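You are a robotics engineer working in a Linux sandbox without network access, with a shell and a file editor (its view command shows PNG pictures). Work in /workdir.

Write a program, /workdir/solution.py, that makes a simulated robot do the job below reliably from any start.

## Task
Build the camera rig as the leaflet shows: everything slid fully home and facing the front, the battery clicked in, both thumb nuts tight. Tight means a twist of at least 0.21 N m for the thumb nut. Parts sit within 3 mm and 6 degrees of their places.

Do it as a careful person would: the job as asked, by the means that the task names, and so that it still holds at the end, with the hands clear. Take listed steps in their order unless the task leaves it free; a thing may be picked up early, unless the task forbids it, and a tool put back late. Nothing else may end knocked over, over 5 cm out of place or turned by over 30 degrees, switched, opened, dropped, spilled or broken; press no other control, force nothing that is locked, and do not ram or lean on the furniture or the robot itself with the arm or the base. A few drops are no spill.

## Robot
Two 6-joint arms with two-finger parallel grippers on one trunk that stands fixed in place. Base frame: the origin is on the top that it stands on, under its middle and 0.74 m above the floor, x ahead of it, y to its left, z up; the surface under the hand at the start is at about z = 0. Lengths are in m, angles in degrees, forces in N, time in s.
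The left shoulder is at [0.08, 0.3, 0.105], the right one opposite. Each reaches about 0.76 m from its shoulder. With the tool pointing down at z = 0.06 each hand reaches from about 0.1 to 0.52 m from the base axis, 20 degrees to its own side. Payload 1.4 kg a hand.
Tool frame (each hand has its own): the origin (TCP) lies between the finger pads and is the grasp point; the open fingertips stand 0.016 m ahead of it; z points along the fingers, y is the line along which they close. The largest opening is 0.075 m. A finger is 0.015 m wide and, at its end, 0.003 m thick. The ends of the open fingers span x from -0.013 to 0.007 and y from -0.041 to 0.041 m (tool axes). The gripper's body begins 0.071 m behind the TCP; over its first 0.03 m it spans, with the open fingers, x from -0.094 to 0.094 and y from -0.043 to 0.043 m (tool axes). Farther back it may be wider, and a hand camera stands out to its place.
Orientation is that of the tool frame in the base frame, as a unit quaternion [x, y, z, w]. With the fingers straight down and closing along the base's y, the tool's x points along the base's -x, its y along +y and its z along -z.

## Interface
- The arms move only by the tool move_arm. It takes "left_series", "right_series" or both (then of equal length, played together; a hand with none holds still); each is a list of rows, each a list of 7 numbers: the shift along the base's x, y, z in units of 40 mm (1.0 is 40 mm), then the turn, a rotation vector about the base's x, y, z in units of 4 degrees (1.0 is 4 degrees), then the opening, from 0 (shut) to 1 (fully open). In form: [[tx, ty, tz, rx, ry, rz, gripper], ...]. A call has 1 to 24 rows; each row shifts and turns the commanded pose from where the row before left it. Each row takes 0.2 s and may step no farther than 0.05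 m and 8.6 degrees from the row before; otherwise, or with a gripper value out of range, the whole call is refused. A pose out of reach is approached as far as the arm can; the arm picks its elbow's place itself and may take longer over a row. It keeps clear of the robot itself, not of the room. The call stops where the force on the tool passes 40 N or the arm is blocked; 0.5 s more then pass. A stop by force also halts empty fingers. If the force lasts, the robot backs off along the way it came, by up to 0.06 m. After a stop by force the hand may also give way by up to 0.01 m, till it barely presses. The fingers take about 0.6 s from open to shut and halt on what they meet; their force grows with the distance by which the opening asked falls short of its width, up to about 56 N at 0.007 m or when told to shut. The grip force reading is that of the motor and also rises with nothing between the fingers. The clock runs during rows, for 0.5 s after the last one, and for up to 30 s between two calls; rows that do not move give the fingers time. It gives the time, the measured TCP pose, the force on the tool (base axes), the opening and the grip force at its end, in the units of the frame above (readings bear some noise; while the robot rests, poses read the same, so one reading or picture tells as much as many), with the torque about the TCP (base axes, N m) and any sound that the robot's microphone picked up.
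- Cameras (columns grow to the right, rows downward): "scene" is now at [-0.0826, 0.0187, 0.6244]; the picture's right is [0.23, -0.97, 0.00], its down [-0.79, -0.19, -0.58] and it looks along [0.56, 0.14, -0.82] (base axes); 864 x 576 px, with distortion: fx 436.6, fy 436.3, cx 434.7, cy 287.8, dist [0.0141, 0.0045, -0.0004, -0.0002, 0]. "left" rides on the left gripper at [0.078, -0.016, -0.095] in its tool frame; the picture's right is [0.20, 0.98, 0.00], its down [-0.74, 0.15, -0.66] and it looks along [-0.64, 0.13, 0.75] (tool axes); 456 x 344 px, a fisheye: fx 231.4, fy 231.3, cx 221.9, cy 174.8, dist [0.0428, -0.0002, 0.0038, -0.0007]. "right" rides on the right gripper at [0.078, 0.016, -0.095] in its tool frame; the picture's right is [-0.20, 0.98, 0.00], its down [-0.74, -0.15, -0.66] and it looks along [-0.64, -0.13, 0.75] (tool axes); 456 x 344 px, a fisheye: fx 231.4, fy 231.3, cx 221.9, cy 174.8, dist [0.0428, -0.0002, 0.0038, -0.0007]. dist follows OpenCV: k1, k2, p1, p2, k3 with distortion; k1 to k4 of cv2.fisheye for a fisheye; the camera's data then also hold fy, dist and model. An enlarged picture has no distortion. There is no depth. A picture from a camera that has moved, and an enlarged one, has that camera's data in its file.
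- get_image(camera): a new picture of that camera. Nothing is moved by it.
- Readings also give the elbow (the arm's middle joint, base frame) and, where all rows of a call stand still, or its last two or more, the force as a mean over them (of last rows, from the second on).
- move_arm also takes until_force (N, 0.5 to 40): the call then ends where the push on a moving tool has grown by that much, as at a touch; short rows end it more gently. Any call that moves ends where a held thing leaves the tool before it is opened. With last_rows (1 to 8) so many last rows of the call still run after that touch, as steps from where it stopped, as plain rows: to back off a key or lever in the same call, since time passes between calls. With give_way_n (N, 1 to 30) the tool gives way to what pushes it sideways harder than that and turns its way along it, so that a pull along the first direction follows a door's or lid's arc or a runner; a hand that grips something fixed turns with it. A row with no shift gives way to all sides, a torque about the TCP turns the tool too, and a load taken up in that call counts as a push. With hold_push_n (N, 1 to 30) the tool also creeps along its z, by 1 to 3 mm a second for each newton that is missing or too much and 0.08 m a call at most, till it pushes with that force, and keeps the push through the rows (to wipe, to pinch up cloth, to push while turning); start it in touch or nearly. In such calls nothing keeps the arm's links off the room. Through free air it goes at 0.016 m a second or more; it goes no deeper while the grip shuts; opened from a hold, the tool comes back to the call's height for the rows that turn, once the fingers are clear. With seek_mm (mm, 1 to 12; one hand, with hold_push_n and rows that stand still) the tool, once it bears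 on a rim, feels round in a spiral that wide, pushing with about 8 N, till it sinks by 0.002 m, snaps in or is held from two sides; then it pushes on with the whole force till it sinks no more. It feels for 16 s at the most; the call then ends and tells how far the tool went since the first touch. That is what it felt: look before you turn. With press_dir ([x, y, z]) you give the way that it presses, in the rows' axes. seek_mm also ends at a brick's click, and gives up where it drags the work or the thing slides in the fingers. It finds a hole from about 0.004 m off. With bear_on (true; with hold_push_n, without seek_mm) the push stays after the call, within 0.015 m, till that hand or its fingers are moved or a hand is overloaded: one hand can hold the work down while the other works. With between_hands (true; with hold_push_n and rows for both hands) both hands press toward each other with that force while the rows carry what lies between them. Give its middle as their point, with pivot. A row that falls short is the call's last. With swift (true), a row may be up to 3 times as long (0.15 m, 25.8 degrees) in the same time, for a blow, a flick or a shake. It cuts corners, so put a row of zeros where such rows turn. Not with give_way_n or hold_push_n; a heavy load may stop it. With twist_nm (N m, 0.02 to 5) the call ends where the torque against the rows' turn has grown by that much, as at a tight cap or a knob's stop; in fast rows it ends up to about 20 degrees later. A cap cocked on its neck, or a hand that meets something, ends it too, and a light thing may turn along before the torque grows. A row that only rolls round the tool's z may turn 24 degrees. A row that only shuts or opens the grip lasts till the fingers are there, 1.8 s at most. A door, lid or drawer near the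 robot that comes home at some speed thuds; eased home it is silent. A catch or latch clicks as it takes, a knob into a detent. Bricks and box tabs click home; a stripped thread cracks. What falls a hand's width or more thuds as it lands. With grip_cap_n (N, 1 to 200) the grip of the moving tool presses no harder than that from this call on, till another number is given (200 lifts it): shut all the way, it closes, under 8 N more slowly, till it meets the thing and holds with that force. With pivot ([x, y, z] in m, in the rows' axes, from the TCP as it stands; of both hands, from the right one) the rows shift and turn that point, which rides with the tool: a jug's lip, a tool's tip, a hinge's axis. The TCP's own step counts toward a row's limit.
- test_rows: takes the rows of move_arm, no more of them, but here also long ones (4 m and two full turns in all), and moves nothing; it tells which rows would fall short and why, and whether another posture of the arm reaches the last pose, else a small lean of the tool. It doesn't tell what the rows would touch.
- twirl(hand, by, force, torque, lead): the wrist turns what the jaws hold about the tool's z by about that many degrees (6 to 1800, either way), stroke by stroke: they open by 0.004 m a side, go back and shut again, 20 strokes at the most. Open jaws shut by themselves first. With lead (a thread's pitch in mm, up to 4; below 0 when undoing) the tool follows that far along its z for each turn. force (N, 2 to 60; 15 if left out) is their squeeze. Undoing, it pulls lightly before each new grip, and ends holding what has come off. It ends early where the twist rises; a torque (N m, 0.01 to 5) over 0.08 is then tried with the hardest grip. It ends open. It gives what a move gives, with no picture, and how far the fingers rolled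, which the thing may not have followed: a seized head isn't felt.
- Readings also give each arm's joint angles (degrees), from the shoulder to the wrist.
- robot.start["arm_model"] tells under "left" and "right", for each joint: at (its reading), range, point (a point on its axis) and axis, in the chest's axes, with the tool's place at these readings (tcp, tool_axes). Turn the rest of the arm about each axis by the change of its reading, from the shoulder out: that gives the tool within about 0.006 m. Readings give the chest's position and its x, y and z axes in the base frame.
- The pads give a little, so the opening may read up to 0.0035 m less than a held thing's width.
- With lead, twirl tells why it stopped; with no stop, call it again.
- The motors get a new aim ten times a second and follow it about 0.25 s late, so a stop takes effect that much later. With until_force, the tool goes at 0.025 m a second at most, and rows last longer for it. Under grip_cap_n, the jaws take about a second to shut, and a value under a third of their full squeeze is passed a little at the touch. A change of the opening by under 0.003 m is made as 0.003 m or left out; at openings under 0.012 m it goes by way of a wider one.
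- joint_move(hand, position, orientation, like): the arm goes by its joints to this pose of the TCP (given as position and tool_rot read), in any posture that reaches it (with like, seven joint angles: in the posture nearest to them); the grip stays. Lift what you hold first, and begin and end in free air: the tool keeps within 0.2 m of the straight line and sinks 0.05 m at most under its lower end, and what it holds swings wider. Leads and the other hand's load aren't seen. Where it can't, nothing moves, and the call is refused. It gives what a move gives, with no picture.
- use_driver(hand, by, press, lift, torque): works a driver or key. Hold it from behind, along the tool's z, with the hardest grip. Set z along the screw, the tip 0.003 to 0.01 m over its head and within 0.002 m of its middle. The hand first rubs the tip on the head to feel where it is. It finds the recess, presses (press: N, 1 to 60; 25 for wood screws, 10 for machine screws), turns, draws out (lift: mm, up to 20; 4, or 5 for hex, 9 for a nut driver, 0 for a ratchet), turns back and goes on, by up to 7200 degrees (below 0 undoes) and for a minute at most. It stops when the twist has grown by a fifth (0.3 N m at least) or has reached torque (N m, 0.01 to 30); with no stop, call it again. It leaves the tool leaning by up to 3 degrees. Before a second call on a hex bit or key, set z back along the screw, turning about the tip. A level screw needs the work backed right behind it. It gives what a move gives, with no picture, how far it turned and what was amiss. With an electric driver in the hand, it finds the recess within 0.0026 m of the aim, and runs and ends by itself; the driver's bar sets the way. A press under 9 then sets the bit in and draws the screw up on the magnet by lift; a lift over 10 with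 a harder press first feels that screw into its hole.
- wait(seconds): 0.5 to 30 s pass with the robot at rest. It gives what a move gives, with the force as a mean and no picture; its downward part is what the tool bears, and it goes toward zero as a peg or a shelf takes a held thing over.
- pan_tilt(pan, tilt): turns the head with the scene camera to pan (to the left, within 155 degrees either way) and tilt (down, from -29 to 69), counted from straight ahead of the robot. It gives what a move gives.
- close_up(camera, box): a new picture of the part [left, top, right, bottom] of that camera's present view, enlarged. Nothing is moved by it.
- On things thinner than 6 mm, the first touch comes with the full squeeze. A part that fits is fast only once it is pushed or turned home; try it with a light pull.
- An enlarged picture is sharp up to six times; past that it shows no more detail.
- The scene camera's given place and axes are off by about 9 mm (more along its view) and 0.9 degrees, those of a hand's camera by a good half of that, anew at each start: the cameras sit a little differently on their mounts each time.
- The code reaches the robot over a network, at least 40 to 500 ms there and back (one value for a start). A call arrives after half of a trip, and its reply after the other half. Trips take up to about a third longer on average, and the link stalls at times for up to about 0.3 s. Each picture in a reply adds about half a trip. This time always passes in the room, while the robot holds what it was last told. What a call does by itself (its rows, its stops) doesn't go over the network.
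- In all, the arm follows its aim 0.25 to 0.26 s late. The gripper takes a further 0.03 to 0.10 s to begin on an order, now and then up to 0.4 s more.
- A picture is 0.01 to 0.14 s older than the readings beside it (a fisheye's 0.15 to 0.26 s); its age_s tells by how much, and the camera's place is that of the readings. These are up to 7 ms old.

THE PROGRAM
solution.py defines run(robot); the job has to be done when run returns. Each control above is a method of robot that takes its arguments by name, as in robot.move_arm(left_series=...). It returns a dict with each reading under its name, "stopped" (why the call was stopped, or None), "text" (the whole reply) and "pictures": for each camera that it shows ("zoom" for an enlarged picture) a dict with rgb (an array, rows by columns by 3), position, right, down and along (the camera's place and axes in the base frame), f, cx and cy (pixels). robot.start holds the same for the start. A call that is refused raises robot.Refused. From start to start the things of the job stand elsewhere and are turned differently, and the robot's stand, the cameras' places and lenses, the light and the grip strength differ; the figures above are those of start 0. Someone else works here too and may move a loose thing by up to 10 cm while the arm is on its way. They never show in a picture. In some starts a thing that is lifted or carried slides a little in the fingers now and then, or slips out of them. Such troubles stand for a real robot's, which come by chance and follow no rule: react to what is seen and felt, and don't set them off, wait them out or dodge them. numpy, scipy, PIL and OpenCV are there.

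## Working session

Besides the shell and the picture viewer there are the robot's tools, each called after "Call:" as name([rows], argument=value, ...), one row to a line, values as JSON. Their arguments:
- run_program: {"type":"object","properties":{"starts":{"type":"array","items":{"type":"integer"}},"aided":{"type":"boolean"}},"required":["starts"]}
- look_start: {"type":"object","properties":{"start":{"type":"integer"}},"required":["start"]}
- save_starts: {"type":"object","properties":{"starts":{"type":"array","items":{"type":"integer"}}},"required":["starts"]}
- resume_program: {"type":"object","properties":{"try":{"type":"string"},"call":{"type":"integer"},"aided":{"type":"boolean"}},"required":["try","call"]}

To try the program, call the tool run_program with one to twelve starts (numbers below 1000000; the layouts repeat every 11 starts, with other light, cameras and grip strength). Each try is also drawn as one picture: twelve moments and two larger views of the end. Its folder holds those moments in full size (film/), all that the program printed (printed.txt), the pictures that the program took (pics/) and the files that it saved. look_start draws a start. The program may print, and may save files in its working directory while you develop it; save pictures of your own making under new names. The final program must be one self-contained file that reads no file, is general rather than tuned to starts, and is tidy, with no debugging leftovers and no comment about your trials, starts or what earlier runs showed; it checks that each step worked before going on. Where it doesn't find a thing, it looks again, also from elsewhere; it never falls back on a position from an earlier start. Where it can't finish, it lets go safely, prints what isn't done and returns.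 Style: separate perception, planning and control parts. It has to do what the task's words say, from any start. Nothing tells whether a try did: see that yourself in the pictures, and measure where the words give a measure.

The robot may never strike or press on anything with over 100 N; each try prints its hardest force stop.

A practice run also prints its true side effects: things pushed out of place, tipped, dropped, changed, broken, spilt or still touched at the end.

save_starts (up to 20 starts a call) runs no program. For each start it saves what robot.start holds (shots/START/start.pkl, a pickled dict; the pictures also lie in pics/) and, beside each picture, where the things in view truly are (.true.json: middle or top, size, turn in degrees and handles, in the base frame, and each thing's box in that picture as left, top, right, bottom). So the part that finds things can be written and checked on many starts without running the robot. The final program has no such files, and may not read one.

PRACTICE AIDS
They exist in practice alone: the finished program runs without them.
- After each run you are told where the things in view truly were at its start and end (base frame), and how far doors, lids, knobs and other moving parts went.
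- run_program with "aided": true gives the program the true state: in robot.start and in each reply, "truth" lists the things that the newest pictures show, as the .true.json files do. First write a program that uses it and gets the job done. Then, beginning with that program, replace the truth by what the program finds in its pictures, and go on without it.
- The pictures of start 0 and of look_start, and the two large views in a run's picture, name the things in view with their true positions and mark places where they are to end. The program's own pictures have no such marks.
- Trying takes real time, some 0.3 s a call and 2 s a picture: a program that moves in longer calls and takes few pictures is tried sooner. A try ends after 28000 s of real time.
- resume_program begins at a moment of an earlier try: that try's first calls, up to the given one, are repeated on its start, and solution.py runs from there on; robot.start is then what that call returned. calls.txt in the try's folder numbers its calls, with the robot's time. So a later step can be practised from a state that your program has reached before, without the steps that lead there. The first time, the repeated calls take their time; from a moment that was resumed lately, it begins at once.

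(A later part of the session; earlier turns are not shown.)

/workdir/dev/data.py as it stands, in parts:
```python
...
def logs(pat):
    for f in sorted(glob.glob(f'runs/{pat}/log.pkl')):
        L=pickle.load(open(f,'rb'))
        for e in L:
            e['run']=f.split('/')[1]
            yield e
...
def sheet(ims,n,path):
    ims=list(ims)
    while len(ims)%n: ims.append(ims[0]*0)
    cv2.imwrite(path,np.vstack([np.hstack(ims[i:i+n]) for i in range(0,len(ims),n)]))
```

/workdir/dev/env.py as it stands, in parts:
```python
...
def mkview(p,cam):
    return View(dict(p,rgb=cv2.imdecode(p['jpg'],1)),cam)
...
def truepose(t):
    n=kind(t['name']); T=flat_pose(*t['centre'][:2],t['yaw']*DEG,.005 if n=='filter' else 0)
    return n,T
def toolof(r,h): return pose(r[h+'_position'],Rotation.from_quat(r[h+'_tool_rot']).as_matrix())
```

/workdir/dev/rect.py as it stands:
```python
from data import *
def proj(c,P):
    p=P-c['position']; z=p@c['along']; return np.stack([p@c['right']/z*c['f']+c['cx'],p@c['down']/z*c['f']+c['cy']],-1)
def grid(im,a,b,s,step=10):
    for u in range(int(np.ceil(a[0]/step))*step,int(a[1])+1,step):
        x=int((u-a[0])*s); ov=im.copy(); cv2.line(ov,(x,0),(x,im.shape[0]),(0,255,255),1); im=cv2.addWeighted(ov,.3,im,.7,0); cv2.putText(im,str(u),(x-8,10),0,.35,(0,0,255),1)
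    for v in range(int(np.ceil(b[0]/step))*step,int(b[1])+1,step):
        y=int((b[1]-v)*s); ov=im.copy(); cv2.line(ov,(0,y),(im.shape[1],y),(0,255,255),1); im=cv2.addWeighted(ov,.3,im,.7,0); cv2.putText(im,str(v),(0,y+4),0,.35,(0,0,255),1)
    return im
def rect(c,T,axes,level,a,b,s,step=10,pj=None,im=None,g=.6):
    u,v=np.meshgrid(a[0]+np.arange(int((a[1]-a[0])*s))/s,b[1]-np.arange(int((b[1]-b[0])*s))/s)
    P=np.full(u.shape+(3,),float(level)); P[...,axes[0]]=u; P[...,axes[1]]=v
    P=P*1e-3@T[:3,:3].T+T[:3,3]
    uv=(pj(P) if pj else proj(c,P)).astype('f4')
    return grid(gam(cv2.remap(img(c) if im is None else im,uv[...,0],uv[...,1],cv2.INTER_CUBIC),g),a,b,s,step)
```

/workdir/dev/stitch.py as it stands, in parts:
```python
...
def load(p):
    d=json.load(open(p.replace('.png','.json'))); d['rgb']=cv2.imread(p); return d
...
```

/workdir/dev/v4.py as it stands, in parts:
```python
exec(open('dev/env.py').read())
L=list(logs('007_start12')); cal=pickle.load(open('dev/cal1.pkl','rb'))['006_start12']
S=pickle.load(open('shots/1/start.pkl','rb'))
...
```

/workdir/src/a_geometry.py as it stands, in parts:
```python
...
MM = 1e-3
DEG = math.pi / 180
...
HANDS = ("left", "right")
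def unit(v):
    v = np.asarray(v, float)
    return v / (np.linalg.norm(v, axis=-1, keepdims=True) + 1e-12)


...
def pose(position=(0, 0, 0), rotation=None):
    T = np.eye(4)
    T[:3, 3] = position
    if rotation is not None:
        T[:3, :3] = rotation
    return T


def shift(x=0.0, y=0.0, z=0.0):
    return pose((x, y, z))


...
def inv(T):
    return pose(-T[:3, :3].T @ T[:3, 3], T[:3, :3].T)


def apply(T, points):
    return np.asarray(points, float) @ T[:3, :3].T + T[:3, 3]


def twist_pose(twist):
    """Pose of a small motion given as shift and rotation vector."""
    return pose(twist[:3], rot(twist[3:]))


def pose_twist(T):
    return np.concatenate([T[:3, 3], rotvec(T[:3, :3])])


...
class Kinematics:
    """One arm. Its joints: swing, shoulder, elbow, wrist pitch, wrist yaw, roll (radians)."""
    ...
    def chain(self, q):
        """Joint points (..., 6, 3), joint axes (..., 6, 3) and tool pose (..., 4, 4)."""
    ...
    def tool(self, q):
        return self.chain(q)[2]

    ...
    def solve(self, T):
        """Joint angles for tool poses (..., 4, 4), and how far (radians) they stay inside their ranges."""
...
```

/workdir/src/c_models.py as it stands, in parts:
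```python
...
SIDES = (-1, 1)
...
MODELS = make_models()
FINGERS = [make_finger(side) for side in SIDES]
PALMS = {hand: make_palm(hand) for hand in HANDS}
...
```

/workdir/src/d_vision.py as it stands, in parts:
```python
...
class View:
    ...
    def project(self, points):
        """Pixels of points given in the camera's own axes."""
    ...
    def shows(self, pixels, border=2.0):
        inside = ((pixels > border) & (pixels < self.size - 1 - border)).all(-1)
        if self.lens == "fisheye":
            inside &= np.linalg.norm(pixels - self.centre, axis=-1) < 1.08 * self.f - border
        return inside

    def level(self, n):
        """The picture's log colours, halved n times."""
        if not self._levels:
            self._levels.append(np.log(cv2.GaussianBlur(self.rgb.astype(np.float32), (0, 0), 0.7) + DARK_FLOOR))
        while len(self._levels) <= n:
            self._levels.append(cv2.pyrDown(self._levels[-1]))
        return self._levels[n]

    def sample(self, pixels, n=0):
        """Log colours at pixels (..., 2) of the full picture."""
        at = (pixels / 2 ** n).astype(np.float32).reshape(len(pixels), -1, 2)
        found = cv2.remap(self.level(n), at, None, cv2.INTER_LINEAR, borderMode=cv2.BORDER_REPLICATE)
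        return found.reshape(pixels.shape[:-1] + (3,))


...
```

Call:
run_program(starts=[12,14,15,19,17], aided=true)

```text
start 12: the program ran to its end; ended at 368 s after 244 calls; force stops 0; side effects: none; picture: runs/008_start12/film.png
truly, at the start (base frame, m): rig stand middle [0.434, 0.107, 0.082], turned -89.0 degrees; compact camera middle [0.443, 0.304, 0.035], turned -90.0 degrees; lens hood middle [0.281, 0.376, 0.025], turned -179.0 degrees; wooden grip middle [0.364, 0.281, 0.048], turned 25.0 degrees; wooden grip middle [0.341, -0.148, 0.048], turned 138.0 degrees; top bar middle [0.178, 0.175, 0.009], turned 81.0 degrees; camera light middle [0.272, 0.057, 0.03], turned 13.0 degrees; colour filter middle [0.482, -0.116, 0.034], turned -58.0 degrees; shotgun microphone middle [0.647, -0.177, 0.024], turned 125.0 degrees; foam windshield middle [0.257, -0.21, 0.015], turned -166.0 degrees; camera battery middle [0.283, 0.26, 0.008], turned -106.0 degrees; thumb nut middle [0.309, 0.121, 0.008], turned 74.0 degrees; thumb nut middle [0.281, -0.037, 0.008], turned -3.0 degrees; filter holder middle [0.482, -0.116, 0.011], turned -58.0 degrees; rig leaflet middle [0.664, 0.1, 0.273], turned -90.0 degrees
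truly, at the end (base frame, m): rig stand middle [0.434, 0.107, 0.082], turned -89.0 degrees; compact camera middle [0.443, 0.304, 0.035], turned -90.0 degrees; lens hood middle [0.281, 0.376, 0.025], turned -179.0 degrees; wooden grip middle [0.364, 0.281, 0.048], turned 25.0 degrees; wooden grip middle [0.341, -0.148, 0.048], turned 138.0 degrees; top bar middle [0.178, 0.175, 0.009], turned 81.0 degrees; camera light middle [0.272, 0.057, 0.03], turned 13.0 degrees; colour filter middle [0.482, -0.116, 0.034], turned -58.0 degrees; shotgun microphone middle [0.647, -0.177, 0.024], turned 125.0 degrees; foam windshield middle [0.257, -0.21, 0.015], turned -166.0 degrees; camera battery middle [0.283, 0.26, 0.008], turned -106.0 degrees; thumb nut middle [0.309, 0.121, 0.008], turned 74.0 degrees; thumb nut middle [0.281, -0.037, 0.008], turned -3.0 degrees; rig leaflet middle [0.664, 0.1, 0.273], turned -90.0 degrees
right done 105.5
left done 367.6

start 14: the program ran to its end; ended at 351 s after 243 calls; force stops 0; side effects: none; picture: runs/008_start14/film.png
truly, at the start (base frame, m): rig stand middle [0.455, 0.049, 0.082], turned -136.0 degrees; compact camera middle [0.61, 0.232, 0.035], turned -101.0 degrees; lens hood middle [0.729, 0.278, 0.025], turned -5.0 degrees; wooden grip middle [0.819, 0.283, 0.048], turned 62.0 degrees; wooden grip middle [0.272, -0.206, 0.048], turned 15.0 degrees; top bar middle [0.356, 0.287, 0.009], turned 74.0 degrees; camera light middle [0.177, -0.149, 0.03], turned 114.0 degrees; colour filter middle [0.231, -0.03, 0.034], turned -109.0 degrees; shotgun microphone middle [0.232, 0.108, 0.024], turned 37.0 degrees; foam windshield middle [0.135, -0.009, 0.015], turned 165.0 degrees; camera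 battery middle [0.483, 0.233, 0.022], turned -111.0 degrees; thumb nut middle [0.429, 0.18, 0.008], turned -147.0 degrees; thumb nut middle [0.296, 0.044, 0.008], turned 104.0 degrees; filter holder middle [0.231, -0.03, 0.011], turned -109.0 degrees; rig leaflet middle [0.611, -0.116, 0.273], turned -135.0 degrees
truly, at the end (base frame, m): rig stand middle [0.455, 0.049, 0.082], turned -136.0 degrees; compact camera middle [0.61, 0.232, 0.035], turned -101.0 degrees; lens hood middle [0.729, 0.278, 0.025], turned -5.0 degrees; wooden grip middle [0.819, 0.283, 0.048], turned 62.0 degrees; wooden grip middle [0.272, -0.206, 0.048], turned 15.0 degrees; camera light middle [0.177, -0.149, 0.03], turned 114.0 degrees; colour filter middle [0.231, -0.03, 0.034], turned -109.0 degrees; shotgun microphone middle [0.232, 0.108, 0.024], turned 37.0 degrees; foam windshield middle [0.135, -0.009, 0.015], turned 165.0 degrees; camera battery middle [0.483, 0.233, 0.022], turned -111.0 degrees; thumb nut middle [0.429, 0.18, 0.008], turned -147.0 degrees; thumb nut middle [0.296, 0.044, 0.008], turned 104.0 degrees; filter holder middle [0.231, -0.03, 0.011], turned -109.0 degrees
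right done 100.0
left done 351.3

start 15: the program ran to its end; ended at 364 s after 244 calls; force stops 0; side effects: none; picture: runs/008_start15/film.png
truly, at the start (base frame, m): rig stand middle [0.432, 0.2, 0.082], turned -134.0 degrees; compact camera middle [0.617, 0.34, 0.035], turned -119.0 degrees; lens hood middle [0.425, 0.496, 0.025], turned 114.0 degrees; wooden grip middle [0.736, 0.306, 0.048], turned -111.0 degrees; wooden grip middle [0.176, 0.167, 0.048], turned 128.0 degrees; top bar middle [0.24, 0.41, 0.009], turned -180.0 degrees; camera light middle [0.239, -0.104, 0.03], turned 117.0 degrees; colour filter middle [0.255, 0.081, 0.034], turned -149.0 degrees; shotgun microphone middle [0.379, -0.191, 0.024], turned -177.0 degrees; foam windshield middle [0.198, 0.001, 0.015], turned 136.0 degrees; camera battery middle [0.491, 0.397, 0.008], turned 104.0 degrees; thumb nut middle [0.363, 0.296, 0.008], turned -140.0 degrees; thumb nut middle [0.277, 0.192, 0.008], turned -134.0 degrees; rig leaflet middle [0.611, 0.026, 0.273], turned -135.0 degrees; filter holder middle [0.255, 0.081, 0.011], turned -149.0 degrees
truly, at the end (base frame, m): rig stand middle [0.432, 0.2, 0.082], turned -134.0 degrees; compact camera middle [0.617, 0.34, 0.035], turned -119.0 degrees; lens hood middle [0.425, 0.496, 0.025], turned 114.0 degrees; wooden grip middle [0.736, 0.306, 0.048], turned -111.0 degrees; wooden grip middle [0.176, 0.167, 0.048], turned 128.0 degrees; top bar middle [0.24, 0.41, 0.009], turned -180.0 degrees; camera light middle [0.239, -0.104, 0.03], turned 117.0 degrees; colour filter middle [0.255, 0.081, 0.034], turned -149.0 degrees; shotgun microphone middle [0.379, -0.191, 0.024], turned -177.0 degrees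; foam windshield middle [0.262, -0.041, 0.015], turned 113.0 degrees; camera battery middle [0.491, 0.397, 0.008], turned 104.0 degrees; thumb nut middle [0.363, 0.296, 0.008], turned -140.0 degrees; thumb nut middle [0.277, 0.192, 0.008], turned -134.0 degrees; filter holder middle [0.255, 0.081, 0.011], turned -149.0 degrees; rig leaflet middle [0.611, 0.026, 0.273], turned -135.0 degrees
right done 102.1
left done 364.0

start 19: the program crashed; ended at 44 s after 25 calls; force stops 0; side effects: none; picture: runs/008_start19/film.png
truly, at the start (base frame, m): rig stand middle [0.446, -0.181, 0.082], turned -40.0 degrees; compact camera middle [0.28, -0.008, 0.035], turned -20.0 degrees; lens hood middle [0.126, 0.071, 0.025], turned -43.0 degrees; wooden grip middle [0.107, -0.121, 0.048], turned 58.0 degrees; wooden grip middle [0.609, -0.248, 0.048], turned -140.0 degrees; top bar middle [0.233, -0.294, 0.009], turned -51.0 degrees; camera light middle [0.717, -0.523, 0.03], turned 125.0 degrees; colour filter middle [0.602, -0.354, 0.034], turned -58.0 degrees; shotgun microphone middle [0.642, -0.46, 0.024], turned -108.0 degrees; foam windshield middle [0.359, -0.436, 0.015], turned 124.0 degrees; camera battery middle [0.229, -0.11, 0.008], turned -20.0 degrees; thumb nut middle [0.324, -0.251, 0.008], turned -9.0 degrees; thumb nut middle [0.423, -0.349, 0.008], turned -30.0 degrees; rig leaflet middle [0.611, -0.029, 0.273], turned -45.0 degrees
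truly, at the end (base frame, m): rig stand middle [0.446, -0.181, 0.082], turned -40.0 degrees; compact camera middle [0.28, -0.008, 0.035], turned -20.0 degrees; lens hood middle [0.126, 0.071, 0.025], turned -43.0 degrees; wooden grip middle [0.107, -0.121, 0.048], turned 58.0 degrees; wooden grip middle [0.609, -0.248, 0.048], turned -140.0 degrees; top bar middle [0.233, -0.294, 0.009], turned -51.0 degrees; camera light middle [0.717, -0.523, 0.03], turned 125.0 degrees; colour filter middle [0.602, -0.354, 0.034], turned -58.0 degrees; shotgun microphone middle [0.642, -0.46, 0.024], turned -108.0 degrees; foam windshield middle [0.359, -0.436, 0.015], turned 124.0 degrees; camera battery middle [0.229, -0.11, 0.008], turned -20.0 degrees; thumb nut middle [0.324, -0.251, 0.008], turned -9.0 degrees; thumb nut middle [0.423, -0.349, 0.008], turned -30.0 degrees; rig leaflet middle [0.611, -0.029, 0.273], turned -45.0 degrees
Traceback (most recent call last):
  File "solution.py", line 735, in run
    d=rng.normal(size=6)*DEG*1.2; m.play(h,np.array([q+d,q+d,q+d])); m.note(robot.get_image(camera=h),('cal',h))
                                  ~~~~~~^^^^^^^^^^^^^^^^^^^^^^^^^^^
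  File "solution.py", line 692, in play
    s.r=s.robot.move_arm(**{h+'_series':rows[i:i+24]},**kw)
        ~~~~~~~~~~~~~~~~^^^^^^^^^^^^^^^^^^^^^^^^^^^^^^^^^^^
Refused: row 1 steps farther than a row can; nothing moved

start 17: the program ran to its end; ended at 415 s after 243 calls; force stops 0; side effects: none; picture: runs/008_start17/film.png
truly, at the start (base frame, m): rig stand middle [0.407, 0.159, 0.082], turned -135.0 degrees; compact camera middle [0.553, 0.317, 0.035], turned -166.0 degrees; lens hood middle [0.528, 0.456, 0.025], turned 108.0 degrees; wooden grip middle [0.693, 0.392, 0.048], turned 50.0 degrees; wooden grip middle [0.16, -0.058, 0.048], turned 81.0 degrees; top bar middle [0.268, 0.426, 0.009], turned -127.0 degrees; camera light middle [0.09, -0.102, 0.03], turned -56.0 degrees; colour filter middle [0.243, 0.019, 0.034], turned -123.0 degrees; shotgun microphone middle [0.264, -0.097, 0.024], turned -170.0 degrees; foam windshield middle [0.105, 0.153, 0.015], turned -17.0 degrees; camera battery middle [0.422, 0.411, 0.008], turned 123.0 degrees; thumb nut middle [0.343, 0.273, 0.008], turned -114.0 degrees; thumb nut middle [0.245, 0.145, 0.008], turned -112.0 degrees; filter holder middle [0.243, 0.019, 0.011], turned -123.0 degrees; rig leaflet middle [0.575, -0.01, 0.273], turned -135.0 degrees
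truly, at the end (base frame, m): rig stand middle [0.407, 0.159, 0.082], turned -135.0 degrees; compact camera middle [0.553, 0.317, 0.035], turned -166.0 degrees; lens hood middle [0.528, 0.456, 0.025], turned 108.0 degrees; wooden grip middle [0.693, 0.392, 0.048], turned 50.0 degrees; wooden grip middle [0.16, -0.058, 0.048], turned 81.0 degrees; top bar middle [0.268, 0.426, 0.009], turned -127.0 degrees; camera light middle [0.09, -0.102, 0.03], turned -56.0 degrees; colour filter middle [0.243, 0.019, 0.034], turned -123.0 degrees; shotgun microphone middle [0.264, -0.097, 0.024], turned -170.0 degrees; foam windshield middle [0.105, 0.153, 0.015], turned -17.0 degrees; camera battery middle [0.422, 0.411, 0.008], turned 123.0 degrees; thumb nut middle [0.245, 0.145, 0.008], turned -112.0 degrees; filter holder middle [0.243, 0.019, 0.011], turned -123.0 degrees; rig leaflet middle [0.575, -0.01, 0.273], turned -135.0 degrees
right done 115.3
left done 413.9
```

```bash
cd /workdir; cat > dev/a1.py <<'E'
exec(open('dev/env.py').read())
LAY=json.load(open('dev/layouts.json')) if 'json' in globals() else __import__('json').load(open('dev/layouts.json'))
out={}
for run in sys.argv[1:]:
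    L=list(logs(run)); things=LAY[str(int(run.split('start')[1])%11)]
    B=[truepose(t) for t in things if not t['tilt']]
    models=[MODELS[n] for n,T in B]; poses=[T for n,T in B]; want=[i for i,(n,T) in enumerate(B) if n not in('easel','windshield')]
    R=[]
    for e in L:
        if e['tag'][0]!='cal': continue
        h=e['tag'][1]; v=mkview(e['pic'][h],h); T=toolof(e['read'],h); mount=inv(T)@v.given
        def place(x):
            Tt=T@twist_pose(x); return [Tt@mount],poses+[Tt,Tt@shift(y=-.0375),Tt@shift(y=.0375)]
        best=None
        for k in range(3):
            f=Fit([v],models+[PALMS[h]]+FINGERS,want,place,np.diag([.008]*3+[.05]*3)**2); f.random=np.random.default_rng(k); f.run(searches=3,spacing=3)
            if best is None or f.score>best.score: best=f
            elif abs(f.score-best.score)<.01: break
        f=best; sd=np.sqrt(np.diag(f.covariance))
        R.append(dict(hand=h,x=f.x,cov=f.covariance,score=f.score,T=T,mount=mount,read=e['read'],cmd=e['cmd'][h]))
        if run.endswith('12'): print(h[0],(np.array(e['read'][h+'_joint angles'])[[0,1,3,4,5,6]]).round(0),(f.x[:3]*1e3).round(1),(f.x[3:]/DEG).round(1),round(f.score,2),(sd[:3].max()*1e3).round(1),(sd[3:].max()/DEG).round(1))
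    pickle.dump(R,open(f'dev/arm_{run}.pkl','wb'))
E
(python3 dev/a1.py 008_start14 008_start15 &  time python3 dev/a1.py 008_start12 008_start17; wait)
```

```text
r [ 14.  14.  91.  38. 102.   8.] [ 11.7  -4.7 -12.2] [1.2 1.2 0. ] 0.7 1.6 0.6
r [ 16.  14.  95.  22.  77. -25.] [ 12.9  -6.1 -12.4] [0.2 1.9 0.6] 0.8 0.3 0.1
r [ 32.  -3. 104.  74.  90. -27.] [ 10.1  -6.3 -15.1] [0.4 1.7 0.3] 0.73 0.5 0.1
r [ 54. -17. 115.  61.  86. -20.] [ 14.6  -8.4 -12.7] [0.8 1.8 0.1] 0.71 0.3 0.1
r [ 53. -16. 115.  59.  86. -22.] [ 14.3  -8.  -13. ] [ 0.4  1.7 -0.1] 0.71 0.3 0.1
r [ 55. -18. 116.  60.  86. -20.] [ 15.   -9.2 -12.9] [0.6 1.8 0.1] 0.7 0.4 0.1
r [ 59.   2. 117.  38.  96. -33.] [ 17.   -6.6 -12.6] [ 0.3  1.8 -0.2] 0.7 0.2 0.1
r [ 53.   8. 111.  52.  84.  23.] [  9.4 -12.3 -12.7] [1.9 1.1 0. ] 0.8 0.2 0.1
r [ 53.  15. 104.  57.  91. -11.] [ 12.4 -10.9 -13.4] [0.7 2.  0.3] 0.77 0.2 0.1
r [ 52.  17.  89.  58. 106.  17.] [ 10.4  -8.9 -10.9] [ 1.4  0.9 -0.7] 0.71 0.1 0.1
r [53. 20. 80. 53. 90. 62.] [  4.2 -12.7 -11.3] [ 2.6 -0.1 -0.1] 0.8 0.2 0.1
r [61. 24. 78. 38. 98. -3.] [ 16.1 -11.8 -10.2] [ 0.6  1.9 -0.8] 0.9 0.2 0.1
r [ 55.  52.  30.  77.  79. -30.] [ 15.   -6.5 -12.1] [ 0.3  2.2 -0. ] 0.84 0.2 0.1
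r [ 55.  53.  28.  77.  79. -29.] [ 15.   -6.2 -11.4] [ 0.1  2.4 -0. ] 0.83 0.2 0.1
r [ 54.  52.  29.  77.  79. -32.] [ 14.9  -6.2 -10.6] [-0.1  2.2 -0. ] 0.83 0.2 0.1
r [ 56. -17. 150. -15. 120.  24.] [ 13.2 -12.6 -10.5] [ 1.5  1.  -1.5] 0.84 0.1 0.1
r [ 58. -38. 154.  14. 132.  44.] [ 11.  -10.2 -11.5] [ 1.7  0.2 -1.6] 0.79 0.4 0.1
r [ 49. -40. 154.  -6.  86.  16.] [ 16.5 -12.6 -13.4] [ 1.   1.6 -0.3] 0.83 0.2 0.0
l [-21. -45. 154.   6.  99.   2.] [ -5.4   3.4 -14.4] [-0.  -1.3  0.1] 1.17 2.0 0.8
l [ -8. -36. 143.  11.  92. -12.] [ -5.7  -0.3 -14.8] [-1.2 -1.6  0.3] 1.09 0.5 0.1
l [ 17. -33. 122.  22.  83. -15.] [-3.8  3.3 -1.5] [ 2.  -3.9  1.9] 1.22 6.2 1.1
l [ 15. -19. 118.  26.  71.   4.] [ -6.6  -8.2 -10.5] [-0.4 -1.4  2.1] 0.99 0.7 0.2
l [ 29. -19. 121.  44.  71. -12.] [-8.1 -6.  -7.2] [-1.2 -1.1  1.9] 0.89 0.2 0.1
l [ 28. -10. 118.  24.  93.  26.] [ -5.2  -8.4 -10.3] [ 0.3 -0.8  1.4] 0.99 0.3 0.1
l [ 27.  -8. 119.  23.  93.  26.] [ -5.3  -8.  -10.5] [ 0.3 -0.9  1.5] 0.99 0.3 0.1
l [ 31.  -9. 119.  23.  93.  25.] [-6.1 -7.  -9.5] [ 0.  -0.8  1.2] 1.02 0.2 0.1
l [ 30. -16. 127.   5. 106.   9.] [ -6.8  -8.7 -12.6] [-0.3 -1.6  1.5] 1.06 0.6 0.2
l [ 30. -24. 148.   5.  98.  18.] [ -5.6  -7.7 -10.5] [-0.1 -1.5  1.6] 0.82 0.1 0.1
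l [ 28. -25. 154. -16.  88.  -7.] [ -9.6  -6.7 -11.1] [-0.6 -1.2  1.9] 0.89 0.2 0.1
l [ 35. -26. 143.  10.  84. -39.] [-10.4  -3.5  -9.3] [-1.8 -0.4  2. ] 0.99 0.2 0.1
l [ 43. -41. 150.  23.  61. -57.] [-11.   -2.1  -4.5] [-1.8  0.6  2.7] 1.0 0.2 0.1
l [ 30. -47. 156.  11. 118. -26.] [ -8.5  -3.3 -14. ] [-1.2 -1.5  0.9] 0.86 0.3 0.1
l [ 40. -29. 148.   5. 136.  35.] [ -6.9  -6.4 -12.4] [-0.6 -1.2  0.1] 0.93 0.3 0.2
l [ 40. -29. 146.   4. 136.  34.] [ -8.5  -8.  -11.2] [-1.3 -0.8  0.1] 0.93 0.5 0.2
l [ 40. -28. 146.   4. 137.  36.] [ -7.2  -8.7 -12. ] [-1.1 -1.1  0.1] 0.94 0.5 0.2
l [ 66. -24. 142.  12. 104. -20.] [-10.9  -7.5  -6.7] [-1.7 -0.4  1.6] 0.94 0.4 0.1
l [ 79. -11. 123.  31.  96. -10.] [-10.3  -7.5   0.6] [-1.6 -0.3  1.8] 0.83 0.6 0.1
l [ 75.  -2. 114.  26.  79. -43.] [-7.2 -6.3 -0.3] [-1.2 -0.6  3.4] 0.96 6.0 1.5
l [ 66.  11.  91.  59.  91. -41.] [-13.6  -5.4  -1.9] [-1.6 -0.4  1.7] 0.9 0.6 0.2
l [ 50.   8.  99.  74.  90. -51.] [-13.3  -3.3  -4.2] [-2.2 -0.1  1.4] 0.88 0.2 0.1
l [ 37.   2. 100.  58.  76. -49.] [-10.7  -4.4  -5. ] [-2.1 -0.1  2. ] 0.97 0.2 0.1
l [ 26.   3. 104.  65.  86. -66.] [-9.7 -3.5 -6.1] [-2.4 -0.3  1.4] 0.98 0.2 0.1
l [ 25.   6. 104.  64.  86. -66.] [-9.  -3.5 -6.1] [-2.5 -0.2  1.5] 0.98 0.2 0.1
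l [ 23.   4. 104.  65.  86. -65.] [-9.3 -3.4 -6.1] [-2.4 -0.5  1.5] 0.99 0.1 0.1
l [ 35.  -1. 118.  53.  84. -41.] [-8.3 -2.8 -5.8] [-2.1 -0.5  1.5] 0.91 0.2 0.1
l [ 38.  -9. 104.  46. 113. -11.] [ -7.9  -5.3 -10.8] [-0.8 -1.3  1.1] 1.01 0.4 0.1
l [ 38.  -1. 102.  14. 130.  14.] [-0.1  4.  -4.5] [-1.   1.   0.8] 0.51 6.5 2.6
l [24.  8. 94. 34. 86. 23.] [-2.3 -8.2 -8.7] [-0.  -2.1  2.4] 1.09 0.3 0.1
l [22.  6. 91. 61. 82. 11.] [-3.6 -7.3 -6.6] [-0.4 -1.7  1.8] 0.92 0.2 0.1
l [28.  6. 96. 68. 88. 30.] [-3.7 -6.4 -6. ] [ 0.4 -1.5  1.3] 0.83 0.2 0.1
l [ 22.  -7. 108.  76.  90.  14.] [-3.8 -7.1 -5.4] [ 0.  -1.8  1.4] 0.92 0.2 0.1
l [ 21.  -7. 110.  77.  89.  15.] [-4.  -6.6 -5. ] [ 0.  -1.9  1.5] 0.91 0.2 0.1
l [ 20.  -7. 109.  77.  89.  14.] [-3.8 -6.4 -4.9] [-0.  -1.8  1.4] 0.91 0.2 0.1
l [ 11. -12.  91.  58.  82.  18.] [ -2.9  -7.3 -11.3] [-0.1 -1.9  1.8] 0.96 0.7 0.2
l [ 3.  2. 97. 71. 93. 34.] [-2.1 -3.9 -7.3] [ 1.1 -1.5  1.1] 1.02 0.2 0.1
l [27. 13. 69. 61. 99. 42.] [-4.1 -6.9 -8.8] [ 0.3 -1.   0.9] 0.87 0.9 0.2
l [ 32.  26.  68.  58. 110.  46.] [-2.9 -6.1 -8.5] [ 0.4 -1.   0.8] 0.96 0.2 0.1
l [ 28.  30.  69.  59. 105.  13.] [-4.5 -7.8 -8.4] [-0.2 -1.4  1.1] 0.99 0.1 0.1
l [33. 11. 76. 45. 87. -0.] [-1.9 -3.9 -3.3] [-0.3 -1.6 -0.3] 0.84 4.1 1.0
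l [ 23.  17.  82.  58.  87. -60.] [-9.9 -2.7 -8.2] [-1.9 -0.3  1.5] 0.95 0.4 0.1
l [ 24.  18.  82.  58.  87. -61.] [-7.6 -1.8 -8.2] [-2.1 -0.2  1.2] 0.96 0.4 0.1
l [ 24.  18.  81.  58.  86. -59.] [-9.9 -3.1 -8. ] [-1.9 -0.1  1.6] 0.97 0.4 0.1
l [ 28.  20.  73.  77.  92. -70.] [-8.8 -2.1 -8.5] [-2.3  0.3  0.9] 1.01 0.3 0.1
l [ 34.   8.  81.  78.  63. -38.] [-9.5 -4.5 -3.7] [-2.  -0.3  1.8] 0.89 0.3 0.1
l [ 46. -16.  90.  67.  76. -13.] [-9.6 -7.3 -3.5] [-1.1 -0.9  2.3] 0.92 0.9 0.1
l [ 40.  -4. 119.  70.  89.  74.] [ 2.3 -7.4 -5. ] [ 1.7 -1.2  1.2] 0.93 0.2 0.1
l [ 19. -15. 126.  23.  94.  49.] [ -2.2  -6.8 -11.4] [ 1.1 -1.2  1.4] 0.94 0.3 0.1
l [  8.  -4. 111.  13.  46. -10.] [-3.3 -5.6 -6.7] [ 0.2 -2.   2.3] 1.12 0.7 0.8
l [ 47.  -3. 123.  -4.  80.  11.] [-5.9 -8.2 -6.1] [-0.6 -0.8  2.3] 0.86 0.4 0.1
l [ 47.  -3. 123.  -3.  80.  10.] [-6.5 -8.  -5.9] [-0.6 -0.9  2.1] 0.83 0.4 0.1
l [ 47.  -3. 123.  -3.  80.  10.] [ -5.4 -10.3  -5.8] [-0.5 -0.8  2.4] 0.85 0.4 0.1
l [ 62.  19.  82.  36. 103.  13.] [-3.5 -9.8 -5.3] [-0.4 -0.7  2.3] 0.84 0.4 0.1
l [ 74.  19.  80.  81.  91. -98.] [-11.    7.5  -1.1] [-1.1  1.6  1.1] 1.09 0.6 0.2
l [ 18. -45. 135.  52. 102. -33.] [ -7.2  -4.2 -11.2] [-1.4 -1.5  1.2] 0.85 0.3 0.1
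real	0m52.102s
user	0m51.354s
sys	0m0.289s
```

```bash
cd /workdir; cat > dev/a2.py <<'E'
exec(open('dev/env.py').read())
from scipy.optimize import least_squares
S=pickle.load(open('shots/1/start.pkl','rb')); K={h:Kinematics(h,S['arm_model'][h]) for h in HANDS}
def gravity(k,q):
    p,a,T=k.chain(q); hand=apply(T,[-.04,0,-.1])
    M=[(1.47,(p[1]+p[2])/2,1),(.98,(p[2]+p[3])/2,2),(.47,(p[3]+p[4])/2,3),(.4,p[4],4),(.7,hand,5)]
    return np.array([sum(m*9.81*np.cross(c-p[j],-Z)@a[j] for m,c,last in M if j<=last) for j in range(6)])
def load(run,h):
    R=[r for r in pickle.load(open(f'dev/arm_{run}.pkl','rb')) if r['hand']==h and r['score']>.65 and np.sqrt(np.diag(r['cov']))[3:].max()<.25*DEG]
    for r in R:
        r['q']=K[h].solve(r['T'])[0]; r['g']=gravity(K[h],r['q']); r['cam']=r['T']@twist_pose(r['x'])@r['mount']
    return R
def fit(R,h,feats,base=False,show=True):
    k=K[h]; F=np.array([feats(r) for r in R]); n=F.shape[2]; Q=np.array([r['q'] for r in R])
    def res(x):
        dq=(F*x[12:].reshape(6,n)).sum(2); T=k.tool(Q+dq); out=[]
        B=pose(k.base)@twist_pose(x[6:12]*base)@pose(-k.base)
        for t,r in zip(T,R):
            out.append(pose_twist(inv(B@t)@r['cam']@inv(r['mount']@twist_pose(x[:6]))))
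        return np.array(out)
    pr=np.r_[[.004]*3,[.007]*3,[.004]*3,[.01]*3,[.03]*6*n]
    s=least_squares(lambda x:np.r_[(res(x)/([.001]*3+[.004]*3)).ravel(),x/pr],np.zeros(12+6*n),loss='soft_l1',x_scale=pr)
    e=res(s.x); print(h,len(R),'rms',1.25*np.abs(e[:,:3]).mean(0)*1e3,1.25*np.abs(e[:,3:]).mean(0)/DEG,'mount',s.x[:3]*1e3,s.x[3:6]/DEG,*(('base',s.x[6:9]*1e3,s.x[9:12]/DEG) if base else ()))
    if show: print(s.x[12:].reshape(6,n).T/DEG)
    return s.x,e
if __name__=='__main__':
  for run in ('008_start12','008_start14','008_start15','008_start17'):
    R=load(run,'left'); print(run)
    fit(R,'left',lambda r:np.ones((6,1)))
    fit(R,'left',lambda r:np.c_[np.ones(6),r['g']])
    fit(R,'left',lambda r:np.c_[np.ones(6),r['g']],True)
    fit(R,'left',lambda r:np.c_[np.ones(6),r['g'],np.tanh(r['g']/.1),r['q']-[-.5,0,1.8,.8,0,0]])
E
time python3 dev/a2.py
```

```text
008_start12
left 50 rms [2.36 1.55 2.67] [0.46 0.45 0.47] mount [-5.67  8.01 -3.25] [0.1  0.27 0.74]
[[-0.79 -0.78  1.02 -1.78  0.53  0.51]]
left 50 rms [2.02 1.48 2.18] [0.42 0.36 0.5 ] mount [-5.75  7.56 -2.72] [0.15 0.28 0.62]
[[-0.79 -1.68  2.54 -2.06  0.54  0.62]
 [ 0.    0.12 -0.27  0.79  0.29 -0.02]]
left 50 rms [0.88 1.01 0.68] [0.25 0.22 0.22] mount [-3.83  6.5  -1.61] [0.31 0.13 0.33] base [-4.86 -3.02  0.21] [-0.08 -1.34  0.02]
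[[ 0.21  0.51  0.46 -2.04 -0.13  1.23]
 [-0.    0.06 -0.04  0.5   1.31 -0.41]]
left 50 rms [1.85 1.42 2.24] [0.42 0.38 0.42] mount [-5.53  7.64 -2.92] [0.22 0.27 0.65]
[[-0.78 -1.49  1.13 -1.92  0.53  0.66]
 [ 0.    0.09 -0.2   0.33  0.08 -0.13]
 [ 0.   -0.12  1.13 -0.01  0.07 -1.96]
 [ 0.41 -0.05 -0.3  -0.47  0.24 -0.35]]
008_start14
left 40 rms [3.42 2.54 2.52] [0.35 0.34 0.38] mount [-3.26  2.41 -3.51] [0.16 0.07 0.31]
[[-0.92 -1.48  2.04 -3.01  0.46  1.11]]
left 40 rms [2.63 2.54 2.1 ] [0.31 0.41 0.4 ] mount [-3.44  1.71 -2.16] [0.17 0.09 0.26]
[[-0.9  -2.7   2.6  -2.8   0.4   1.16]
 [-0.    0.12 -0.06  0.02  1.04  0.26]]
left 40 rms [0.87 1.3  0.76] [0.26 0.25 0.21] mount [-2.11 -0.28 -1.09] [ 0.39 -0.06  0.09] base [-9.68 -1.57  0.38] [ 0.18 -0.8   0.01]
[[ 0.08  0.01 -0.18 -2.67 -0.32  1.57]
 [ 0.    0.05  0.07  0.1   0.99  0.68]]
left 40 rms [1.94 2.11 2.12] [0.31 0.38 0.34] mount [-3.83  2.12 -2.67] [0.43 0.05 0.19]
[[-0.98 -0.97  0.66 -2.01  0.5   1.32]
 [ 0.   -0.01  0.2  -0.83 -0.44 -0.15]
 [-0.   -0.97  0.66 -0.73  0.57 -3.06]
 [ 0.73  0.13 -0.84 -0.9   0.93 -0.75]]
008_start15
left 51 rms [2.31 3.22 1.93] [0.27 0.41 0.27] mount [ 2.06 -0.13  1.38] [-0.49 -0.07 -0.13]
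[[-0.47  1.54 -1.5   2.89  1.55 -0.22]]
left 51 rms [2.17 3.06 1.12] [0.27 0.44 0.27] mount [ 1.9  -0.37  2.16] [-0.54 -0.06 -0.11]
[[-0.46  2.04 -3.52  3.04  1.47 -0.21]
 [ 0.   -0.09  0.33  0.05  1.25  0.17]]
left 51 rms [1.15 1.34 0.82] [0.21 0.35 0.27] mount [ 1.91 -0.26  1.12] [-0.69 -0.15 -0.18] base [11.54 -1.88  1.93] [-0.01 -0.28 -0.04]
[[-0.34 -0.59  1.61  2.24  1.44 -0.16]
 [-0.    0.06 -0.12  0.74  2.12  0.36]]
left 51 rms [1.44 1.78 1.16] [0.28 0.46 0.43] mount [ 1.82 -0.08  2.28] [-0.71 -0.11 -0.16]
[[-0.04  1.66 -1.34  3.    1.44 -0.15]
 [-0.   -0.04  0.17  0.1  -0.49  0.08]
 [-0.    0.24 -1.34  0.13 -0.16  0.86]
 [-1.17 -0.14  0.39  0.11 -1.51  0.22]]
008_start17
left 45 rms [2.79 3.02 1.72] [0.48 0.41 0.35] mount [ 2.31 -8.96  4.24] [-0.   -0.1  -0.14]
[[ 0.77  0.9  -0.87  2.5  -0.18 -2.97]]
left 45 rms [2.71 3.05 1.67] [0.45 0.41 0.34] mount [ 2.18 -9.25  4.04] [-0.05 -0.07 -0.13]
[[ 0.78  1.21 -0.59  2.31 -0.22 -2.94]
 [ 0.   -0.05 -0.07  0.32 -0.16  0.07]]
left 45 rms [1.04 1.09 0.9 ] [0.19 0.29 0.2 ] mount [ 0.69 -7.2   2.75] [-0.2   0.11 -0.07] base [11.66  4.96  0.62] [ 0.17 -1.34  0.02]
[[ 0.13  0.69  0.48  1.64 -0.69 -3.68]
 [-0.    0.05  0.03  0.58  1.58  0.47]]
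left 45 rms [2.67 2.81 1.46] [0.41 0.42 0.4 ] mount [ 2.5  -8.56  3.69] [-0.03 -0.06 -0.12]
[[ 0.79 -1.17  0.96  2.17 -0.22 -2.93]
 [-0.    0.38 -0.49  0.73  0.37 -0.07]
 [ 0.   -0.02  0.96 -0.33  0.1  -0.67]
 [-0.35 -3.23  0.25  0.38  0.24 -0.11]]
real	0m14.126s
user	0m14.013s
sys	0m0.058s
```

```bash
cd /workdir; cat > dev/v5.py <<'E'
exec(open('dev/env.py').read())
MT={'008_start12':[-3.83,6.5,-1.61,.31,.13,.33],'008_start14':[-2.11,-.28,-1.09,.39,-.06,.09],'008_start15':[1.91,-.26,1.12,-.69,-.15,-.18],'008_start17':[.69,-7.2,2.75,-.2,.11,-.07]}
ims=[]
for run,x in MT.items():
    x=np.array(x)*([MM]*3+[DEG]*3); E=[e for e in logs(run) if e['tag']==('ownz','left',.55)]; e=E[0]
    v=mkview(e['pic']['zoom'],'left'); cam=inv(toolof(e['read'],'left'))@v.given@twist_pose(x); w=e['read']['left_gripper_width']/2; print(cam[:3,3]*1e3,w)
    pj=lambda P:v.project(apply(inv(cam),P))
    a=rect(None,shift(y=-w),(1,2),7,(-30,5),(-55,25),5,5,pj=pj,im=img(e['pic']['zoom']),g=.8)
    b=rect(None,shift(y=w),(0,2),0,(-45,15),(-55,25),5,5,pj=pj,im=img(e['pic']['zoom']),g=.8)
    c=rect(None,shift(y=w),(1,2),7,(-5,30),(-55,25),5,5,pj=pj,im=img(e['pic']['zoom']),g=.8)
    ims.append(np.hstack([a,c,b]))
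sheet(ims,2,'out/a.png')
E
python3 dev/v5.py
```

```text
[  72.83  -18.08 -100.41] 0.02045
[ 77.85 -17.79 -95.74] 0.0205
[ 78.42 -15.12 -94.7 ] 0.0205
[ 82.63 -16.39 -88.55] 0.02045
```

View /workdir/out/a.png

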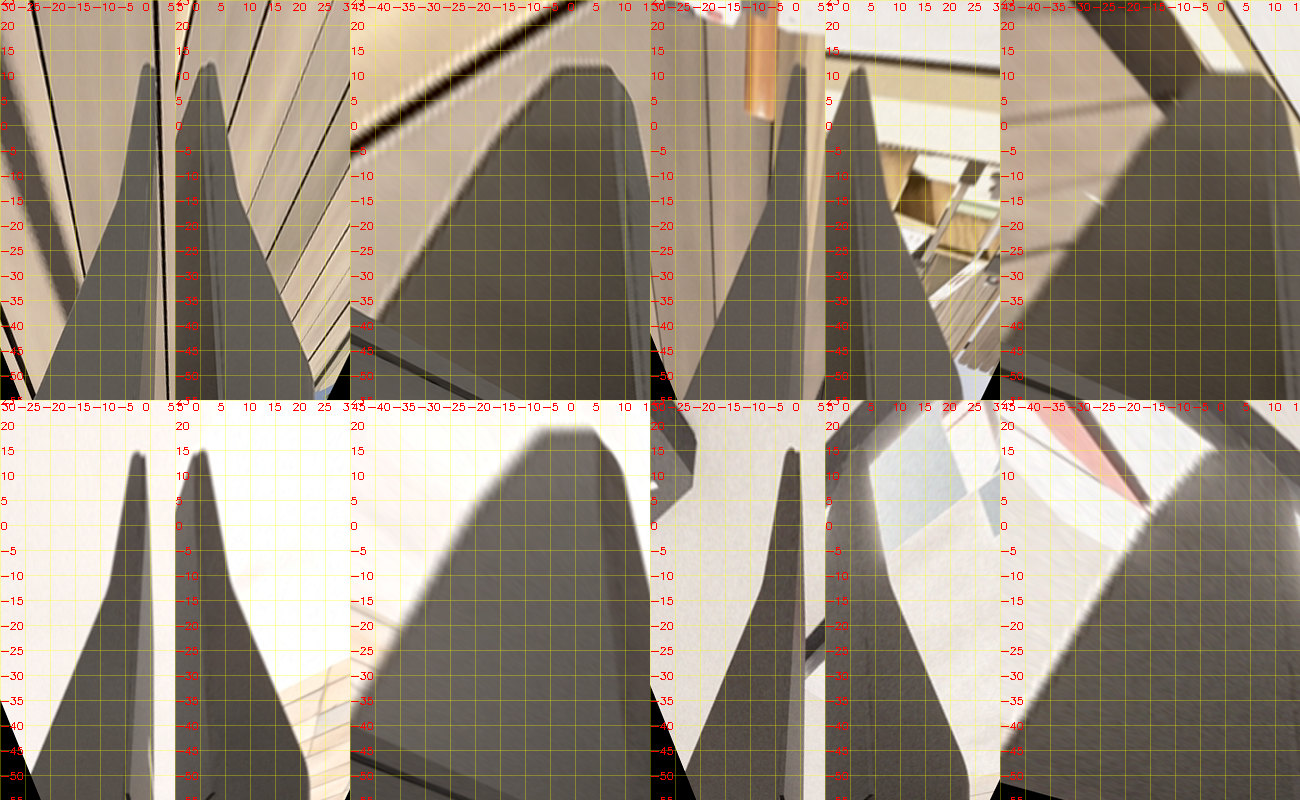

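```bash
cd /workdir; cat > dev/v6.py <<'E'
exec(open('dev/env.py').read())
MT={'008_start12':[-3.83,6.5,-1.61,.31,.13,.33],'008_start14':[-2.11,-.28,-1.09,.39,-.06,.09],'008_start15':[1.91,-.26,1.12,-.69,-.15,-.18],'008_start17':[.69,-7.2,2.75,-.2,.11,-.07]}
P0=dict(slope=0,toe=0,y0=0,t0=3,zk=-11,t1=7,t2=23.5,r0=-5,r1=-18,r2=-40)
names=list(P0)
def lines(p,side):
    p=dict(zip(names,p)); xf=lambda z:7+p['slope']*(16-z)/66; yi=lambda z:p['y0']+p['toe']*(16-z)/66
    def seg(a,b,n,lo=.08,hi=.92): return np.array(a)+np.linspace(lo,hi,n)[:,None]*np.subtract(b,a),np.tile(unit(np.subtract(b,a)),(n,1))
    S=[seg((7,p['t0'],16),(xf(p['zk']),p['t1'],p['zk']),10,.15),seg((xf(p['zk']),p['t1'],p['zk']),(xf(-50),p['t2'],-50),16),
       seg((7,yi(16),16),(xf(-42),yi(-42),-42),20),seg((p['r0'],yi(16),16),(p['r1'],yi(2),2),5,.15),seg((p['r1'],yi(2),2),(p['r2'],yi(-35),-35),14),seg((7,yi(16),16),(p['r0'],yi(16),16),3,.25,.75)]
    return np.vstack([s[0] for s in S])*[1,side,1]*MM,np.vstack([s[1] for s in S])*[1,side,1],np.concatenate([np.full(len(s[0]),i) for i,s in enumerate(S)])
O=[]; X0=[]
for run in MT:
    for h in HANDS:
        E=[e for e in logs(run) if e['tag'][:2]==('ownz',h)]
        if run=='008_start12': E+=[e for e in logs('007_start12') if e['tag'][:2]==('ownz',h) and e['tag'][2]>0]
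        for e in E:
            v=mkview(e['pic']['zoom'],h); O.append(dict(k=len(X0),v=v,m=inv(toolof(e['read'],h))@v.given,w=e['read'][h+'_gripper_width']/2,h=h))
        X0.append(np.array(MT[run]) if h=='left' else np.zeros(6))
X=np.array(X0)*([MM]*3+[DEG]*3); p=np.array(list(P0.values()),float)
def proj(o,p,x):
    B=inv(o['m']@twist_pose(x)); out=[];nor=[];ok=[];ids=[]
    for s in SIDES:
        P,T,i=lines(p,s); P=P+[0,s*o['w'],0]; a=o['v'].project(apply(B,P)); t=unit(o['v'].project(apply(B,P+1e-4*T))-a)
        facing=-s*(o['m'][1,3]-s*o['w'])>.004
        hidden=(o['w']<.012)|(not facing)
        out.append(a); nor.append(t[:,::-1]*[1,-1]); ok.append(o['v'].shows(a,14)&~((i>=3)&hidden)&~((i==2)&(o['w']<.012))); ids.append(i)
    return np.vstack(out),np.vstack(nor),np.concatenate(ok),np.concatenate(ids)
def prof(o,a,n,R):
    off=np.arange(-R-1,R+2); c=o['v'].sample(a[:,None,None]+off[:,None,None]*n[:,None,None]+np.arange(-2,3)[:,None]*1.5*(n[:,::-1]*[1,-1])[:,None,None]).mean(2)
    return np.linalg.norm(c[:,2:]-c[:,:-2],axis=2)
rng=np.random.default_rng(0)
for k in range(len(X)):
    OO=[o for o in O if o['k']==k]
    for o in OO:
        g=np.hypot(*[np.linalg.norm(cv2.Sobel(o['v'].level(0),-1,*d),axis=2)/4 for d in((1,0),(0,1))]); o['G']=cv2.GaussianBlur(g/(g+.1),(0,0),2)
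    def sc(x):
        t=0
        for o in OO:
            a,n,ok,i=proj(o,p,x); ok&=(i<2)|(i==5); a=a[ok].round().astype(int); t+=o['G'][a[:,1],a[:,0]].sum()
        return t
    best=X[k].copy(); b=sc(best)
    for s in [4]*250+[1.5]*120+[.5]*60:
        x=(X[k] if s==4 else best)+np.r_[rng.normal(size=3)*s*MM,0,0,0]; v=sc(x)
        if v>b: best,b=x,v
    X[k]=best
n=len(p)
for R in (8,6,5,4,3,3,3,2,2):
    A=[];b=[];ID=[]
    for o in O:
        a,nn,ok,ids=proj(o,p,X[o['k']]); g=prof(o,a,nn,R); j=np.clip((g*np.exp(-.5*(np.arange(-R,R+1)/R/.7)**2)).argmax(1),1,2*R-1); r=np.arange(len(j))
        l,c,u=g[r,j-1],g[r,j],g[r,j+1]; off=j-R+np.clip(.5*(l-u)/np.minimum(l-2*c+u,-1e-9),-1,1); w=ok*c/(c+.08)*(c>=l)*(c>=u)/np.sqrt(1+(off/(R/3))**2)*.3
        J=np.zeros((len(a),n+X.size))
        for i in range(n): J[:,i]=((proj(o,p+1e-3*np.eye(n)[i],X[o['k']])[0]-a)*nn).sum(1)/1e-3
        for i in range(6): J[:,n+6*o['k']+i]=((proj(o,p,X[o['k']]+1e-6*np.eye(6)[i])[0]-a)*nn).sum(1)/1e-6
        A.append(J*w[:,None]); b.append(off*w); ID.append(np.c_[ids,off,w])
    pr=1/np.r_[[3.]*n,np.tile([.004]*3+[.004]*3,len(X))]
    A=np.vstack(A+[np.diag(pr)]); b=np.concatenate(b+[-pr*np.r_[p-list(P0.values()),X.ravel()]]); d=np.linalg.lstsq(A,b,rcond=None)[0]; p+=d[:n]; X+=d[n:].reshape(-1,6)
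ID=np.vstack(ID); print(dict(zip(names,p.round(2).tolist()))); print(np.sqrt(np.diag(np.linalg.inv(A.T@A)))[:n]); print(X/([MM]*3+[DEG]*3)); print([(i,np.sqrt(np.average(ID[ID[:,0]==i,1]**2,weights=ID[ID[:,0]==i,2]**2)).round(2)) for i in range(6)])
ims=[]
for k in range(8):
    o=[o for o in O if o['k']==k][0 if k%4<2 else 1]; im=img({'jpg':cv2.imencode('.png',o['v'].rgb)[1]}); a,nn,ok,ids=proj(o,p,X[k])
    for x in a[ok]: cv2.circle(im,tuple(int(round(c)) for c in x),1,(255,0,255),-1)
    ims.append(im[60:400,30:430])
sheet(ims,4,'out/a.png')
E
time python3 dev/v6.py
```

```text
{'slope': 1.5, 'toe': 2.64, 'y0': -0.23, 't0': 3.11, 'zk': -11.07, 't1': 7.53, 't2': 23.38, 'r0': -3.5, 'r1': -18.1, 'r2': -46.91}
[0.49 0.28 0.14 0.2  0.84 0.23 0.36 1.18 0.66 1.02]
[[ -3.91   3.35  -1.33  -0.04  -0.06   0.05]
 [ -7.45   2.8  -15.07   0.01  -0.09   0.13]
 [ -2.64  -3.9   -0.69   0.04  -0.09  -0.18]
 [ -4.02   0.26  -1.62   0.01   0.02  -0.01]
 [  2.52  -0.21   0.39  -0.02   0.05   0.  ]
 [  2.68  -2.23   0.39   0.02  -0.06  -0.04]
 [  0.99  -7.71   3.11   0.03   0.03   0.01]
 [  0.01  -2.41   5.52   0.01   0.03   0.03]]
[(0, np.float64(0.45)), (1, np.float64(0.46)), (2, np.float64(0.5)), (3, np.float64(0.48)), (4, np.float64(0.45)), (5, np.float64(0.5))]
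real	0m12.687s
user	0m12.387s
sys	0m0.276s
```

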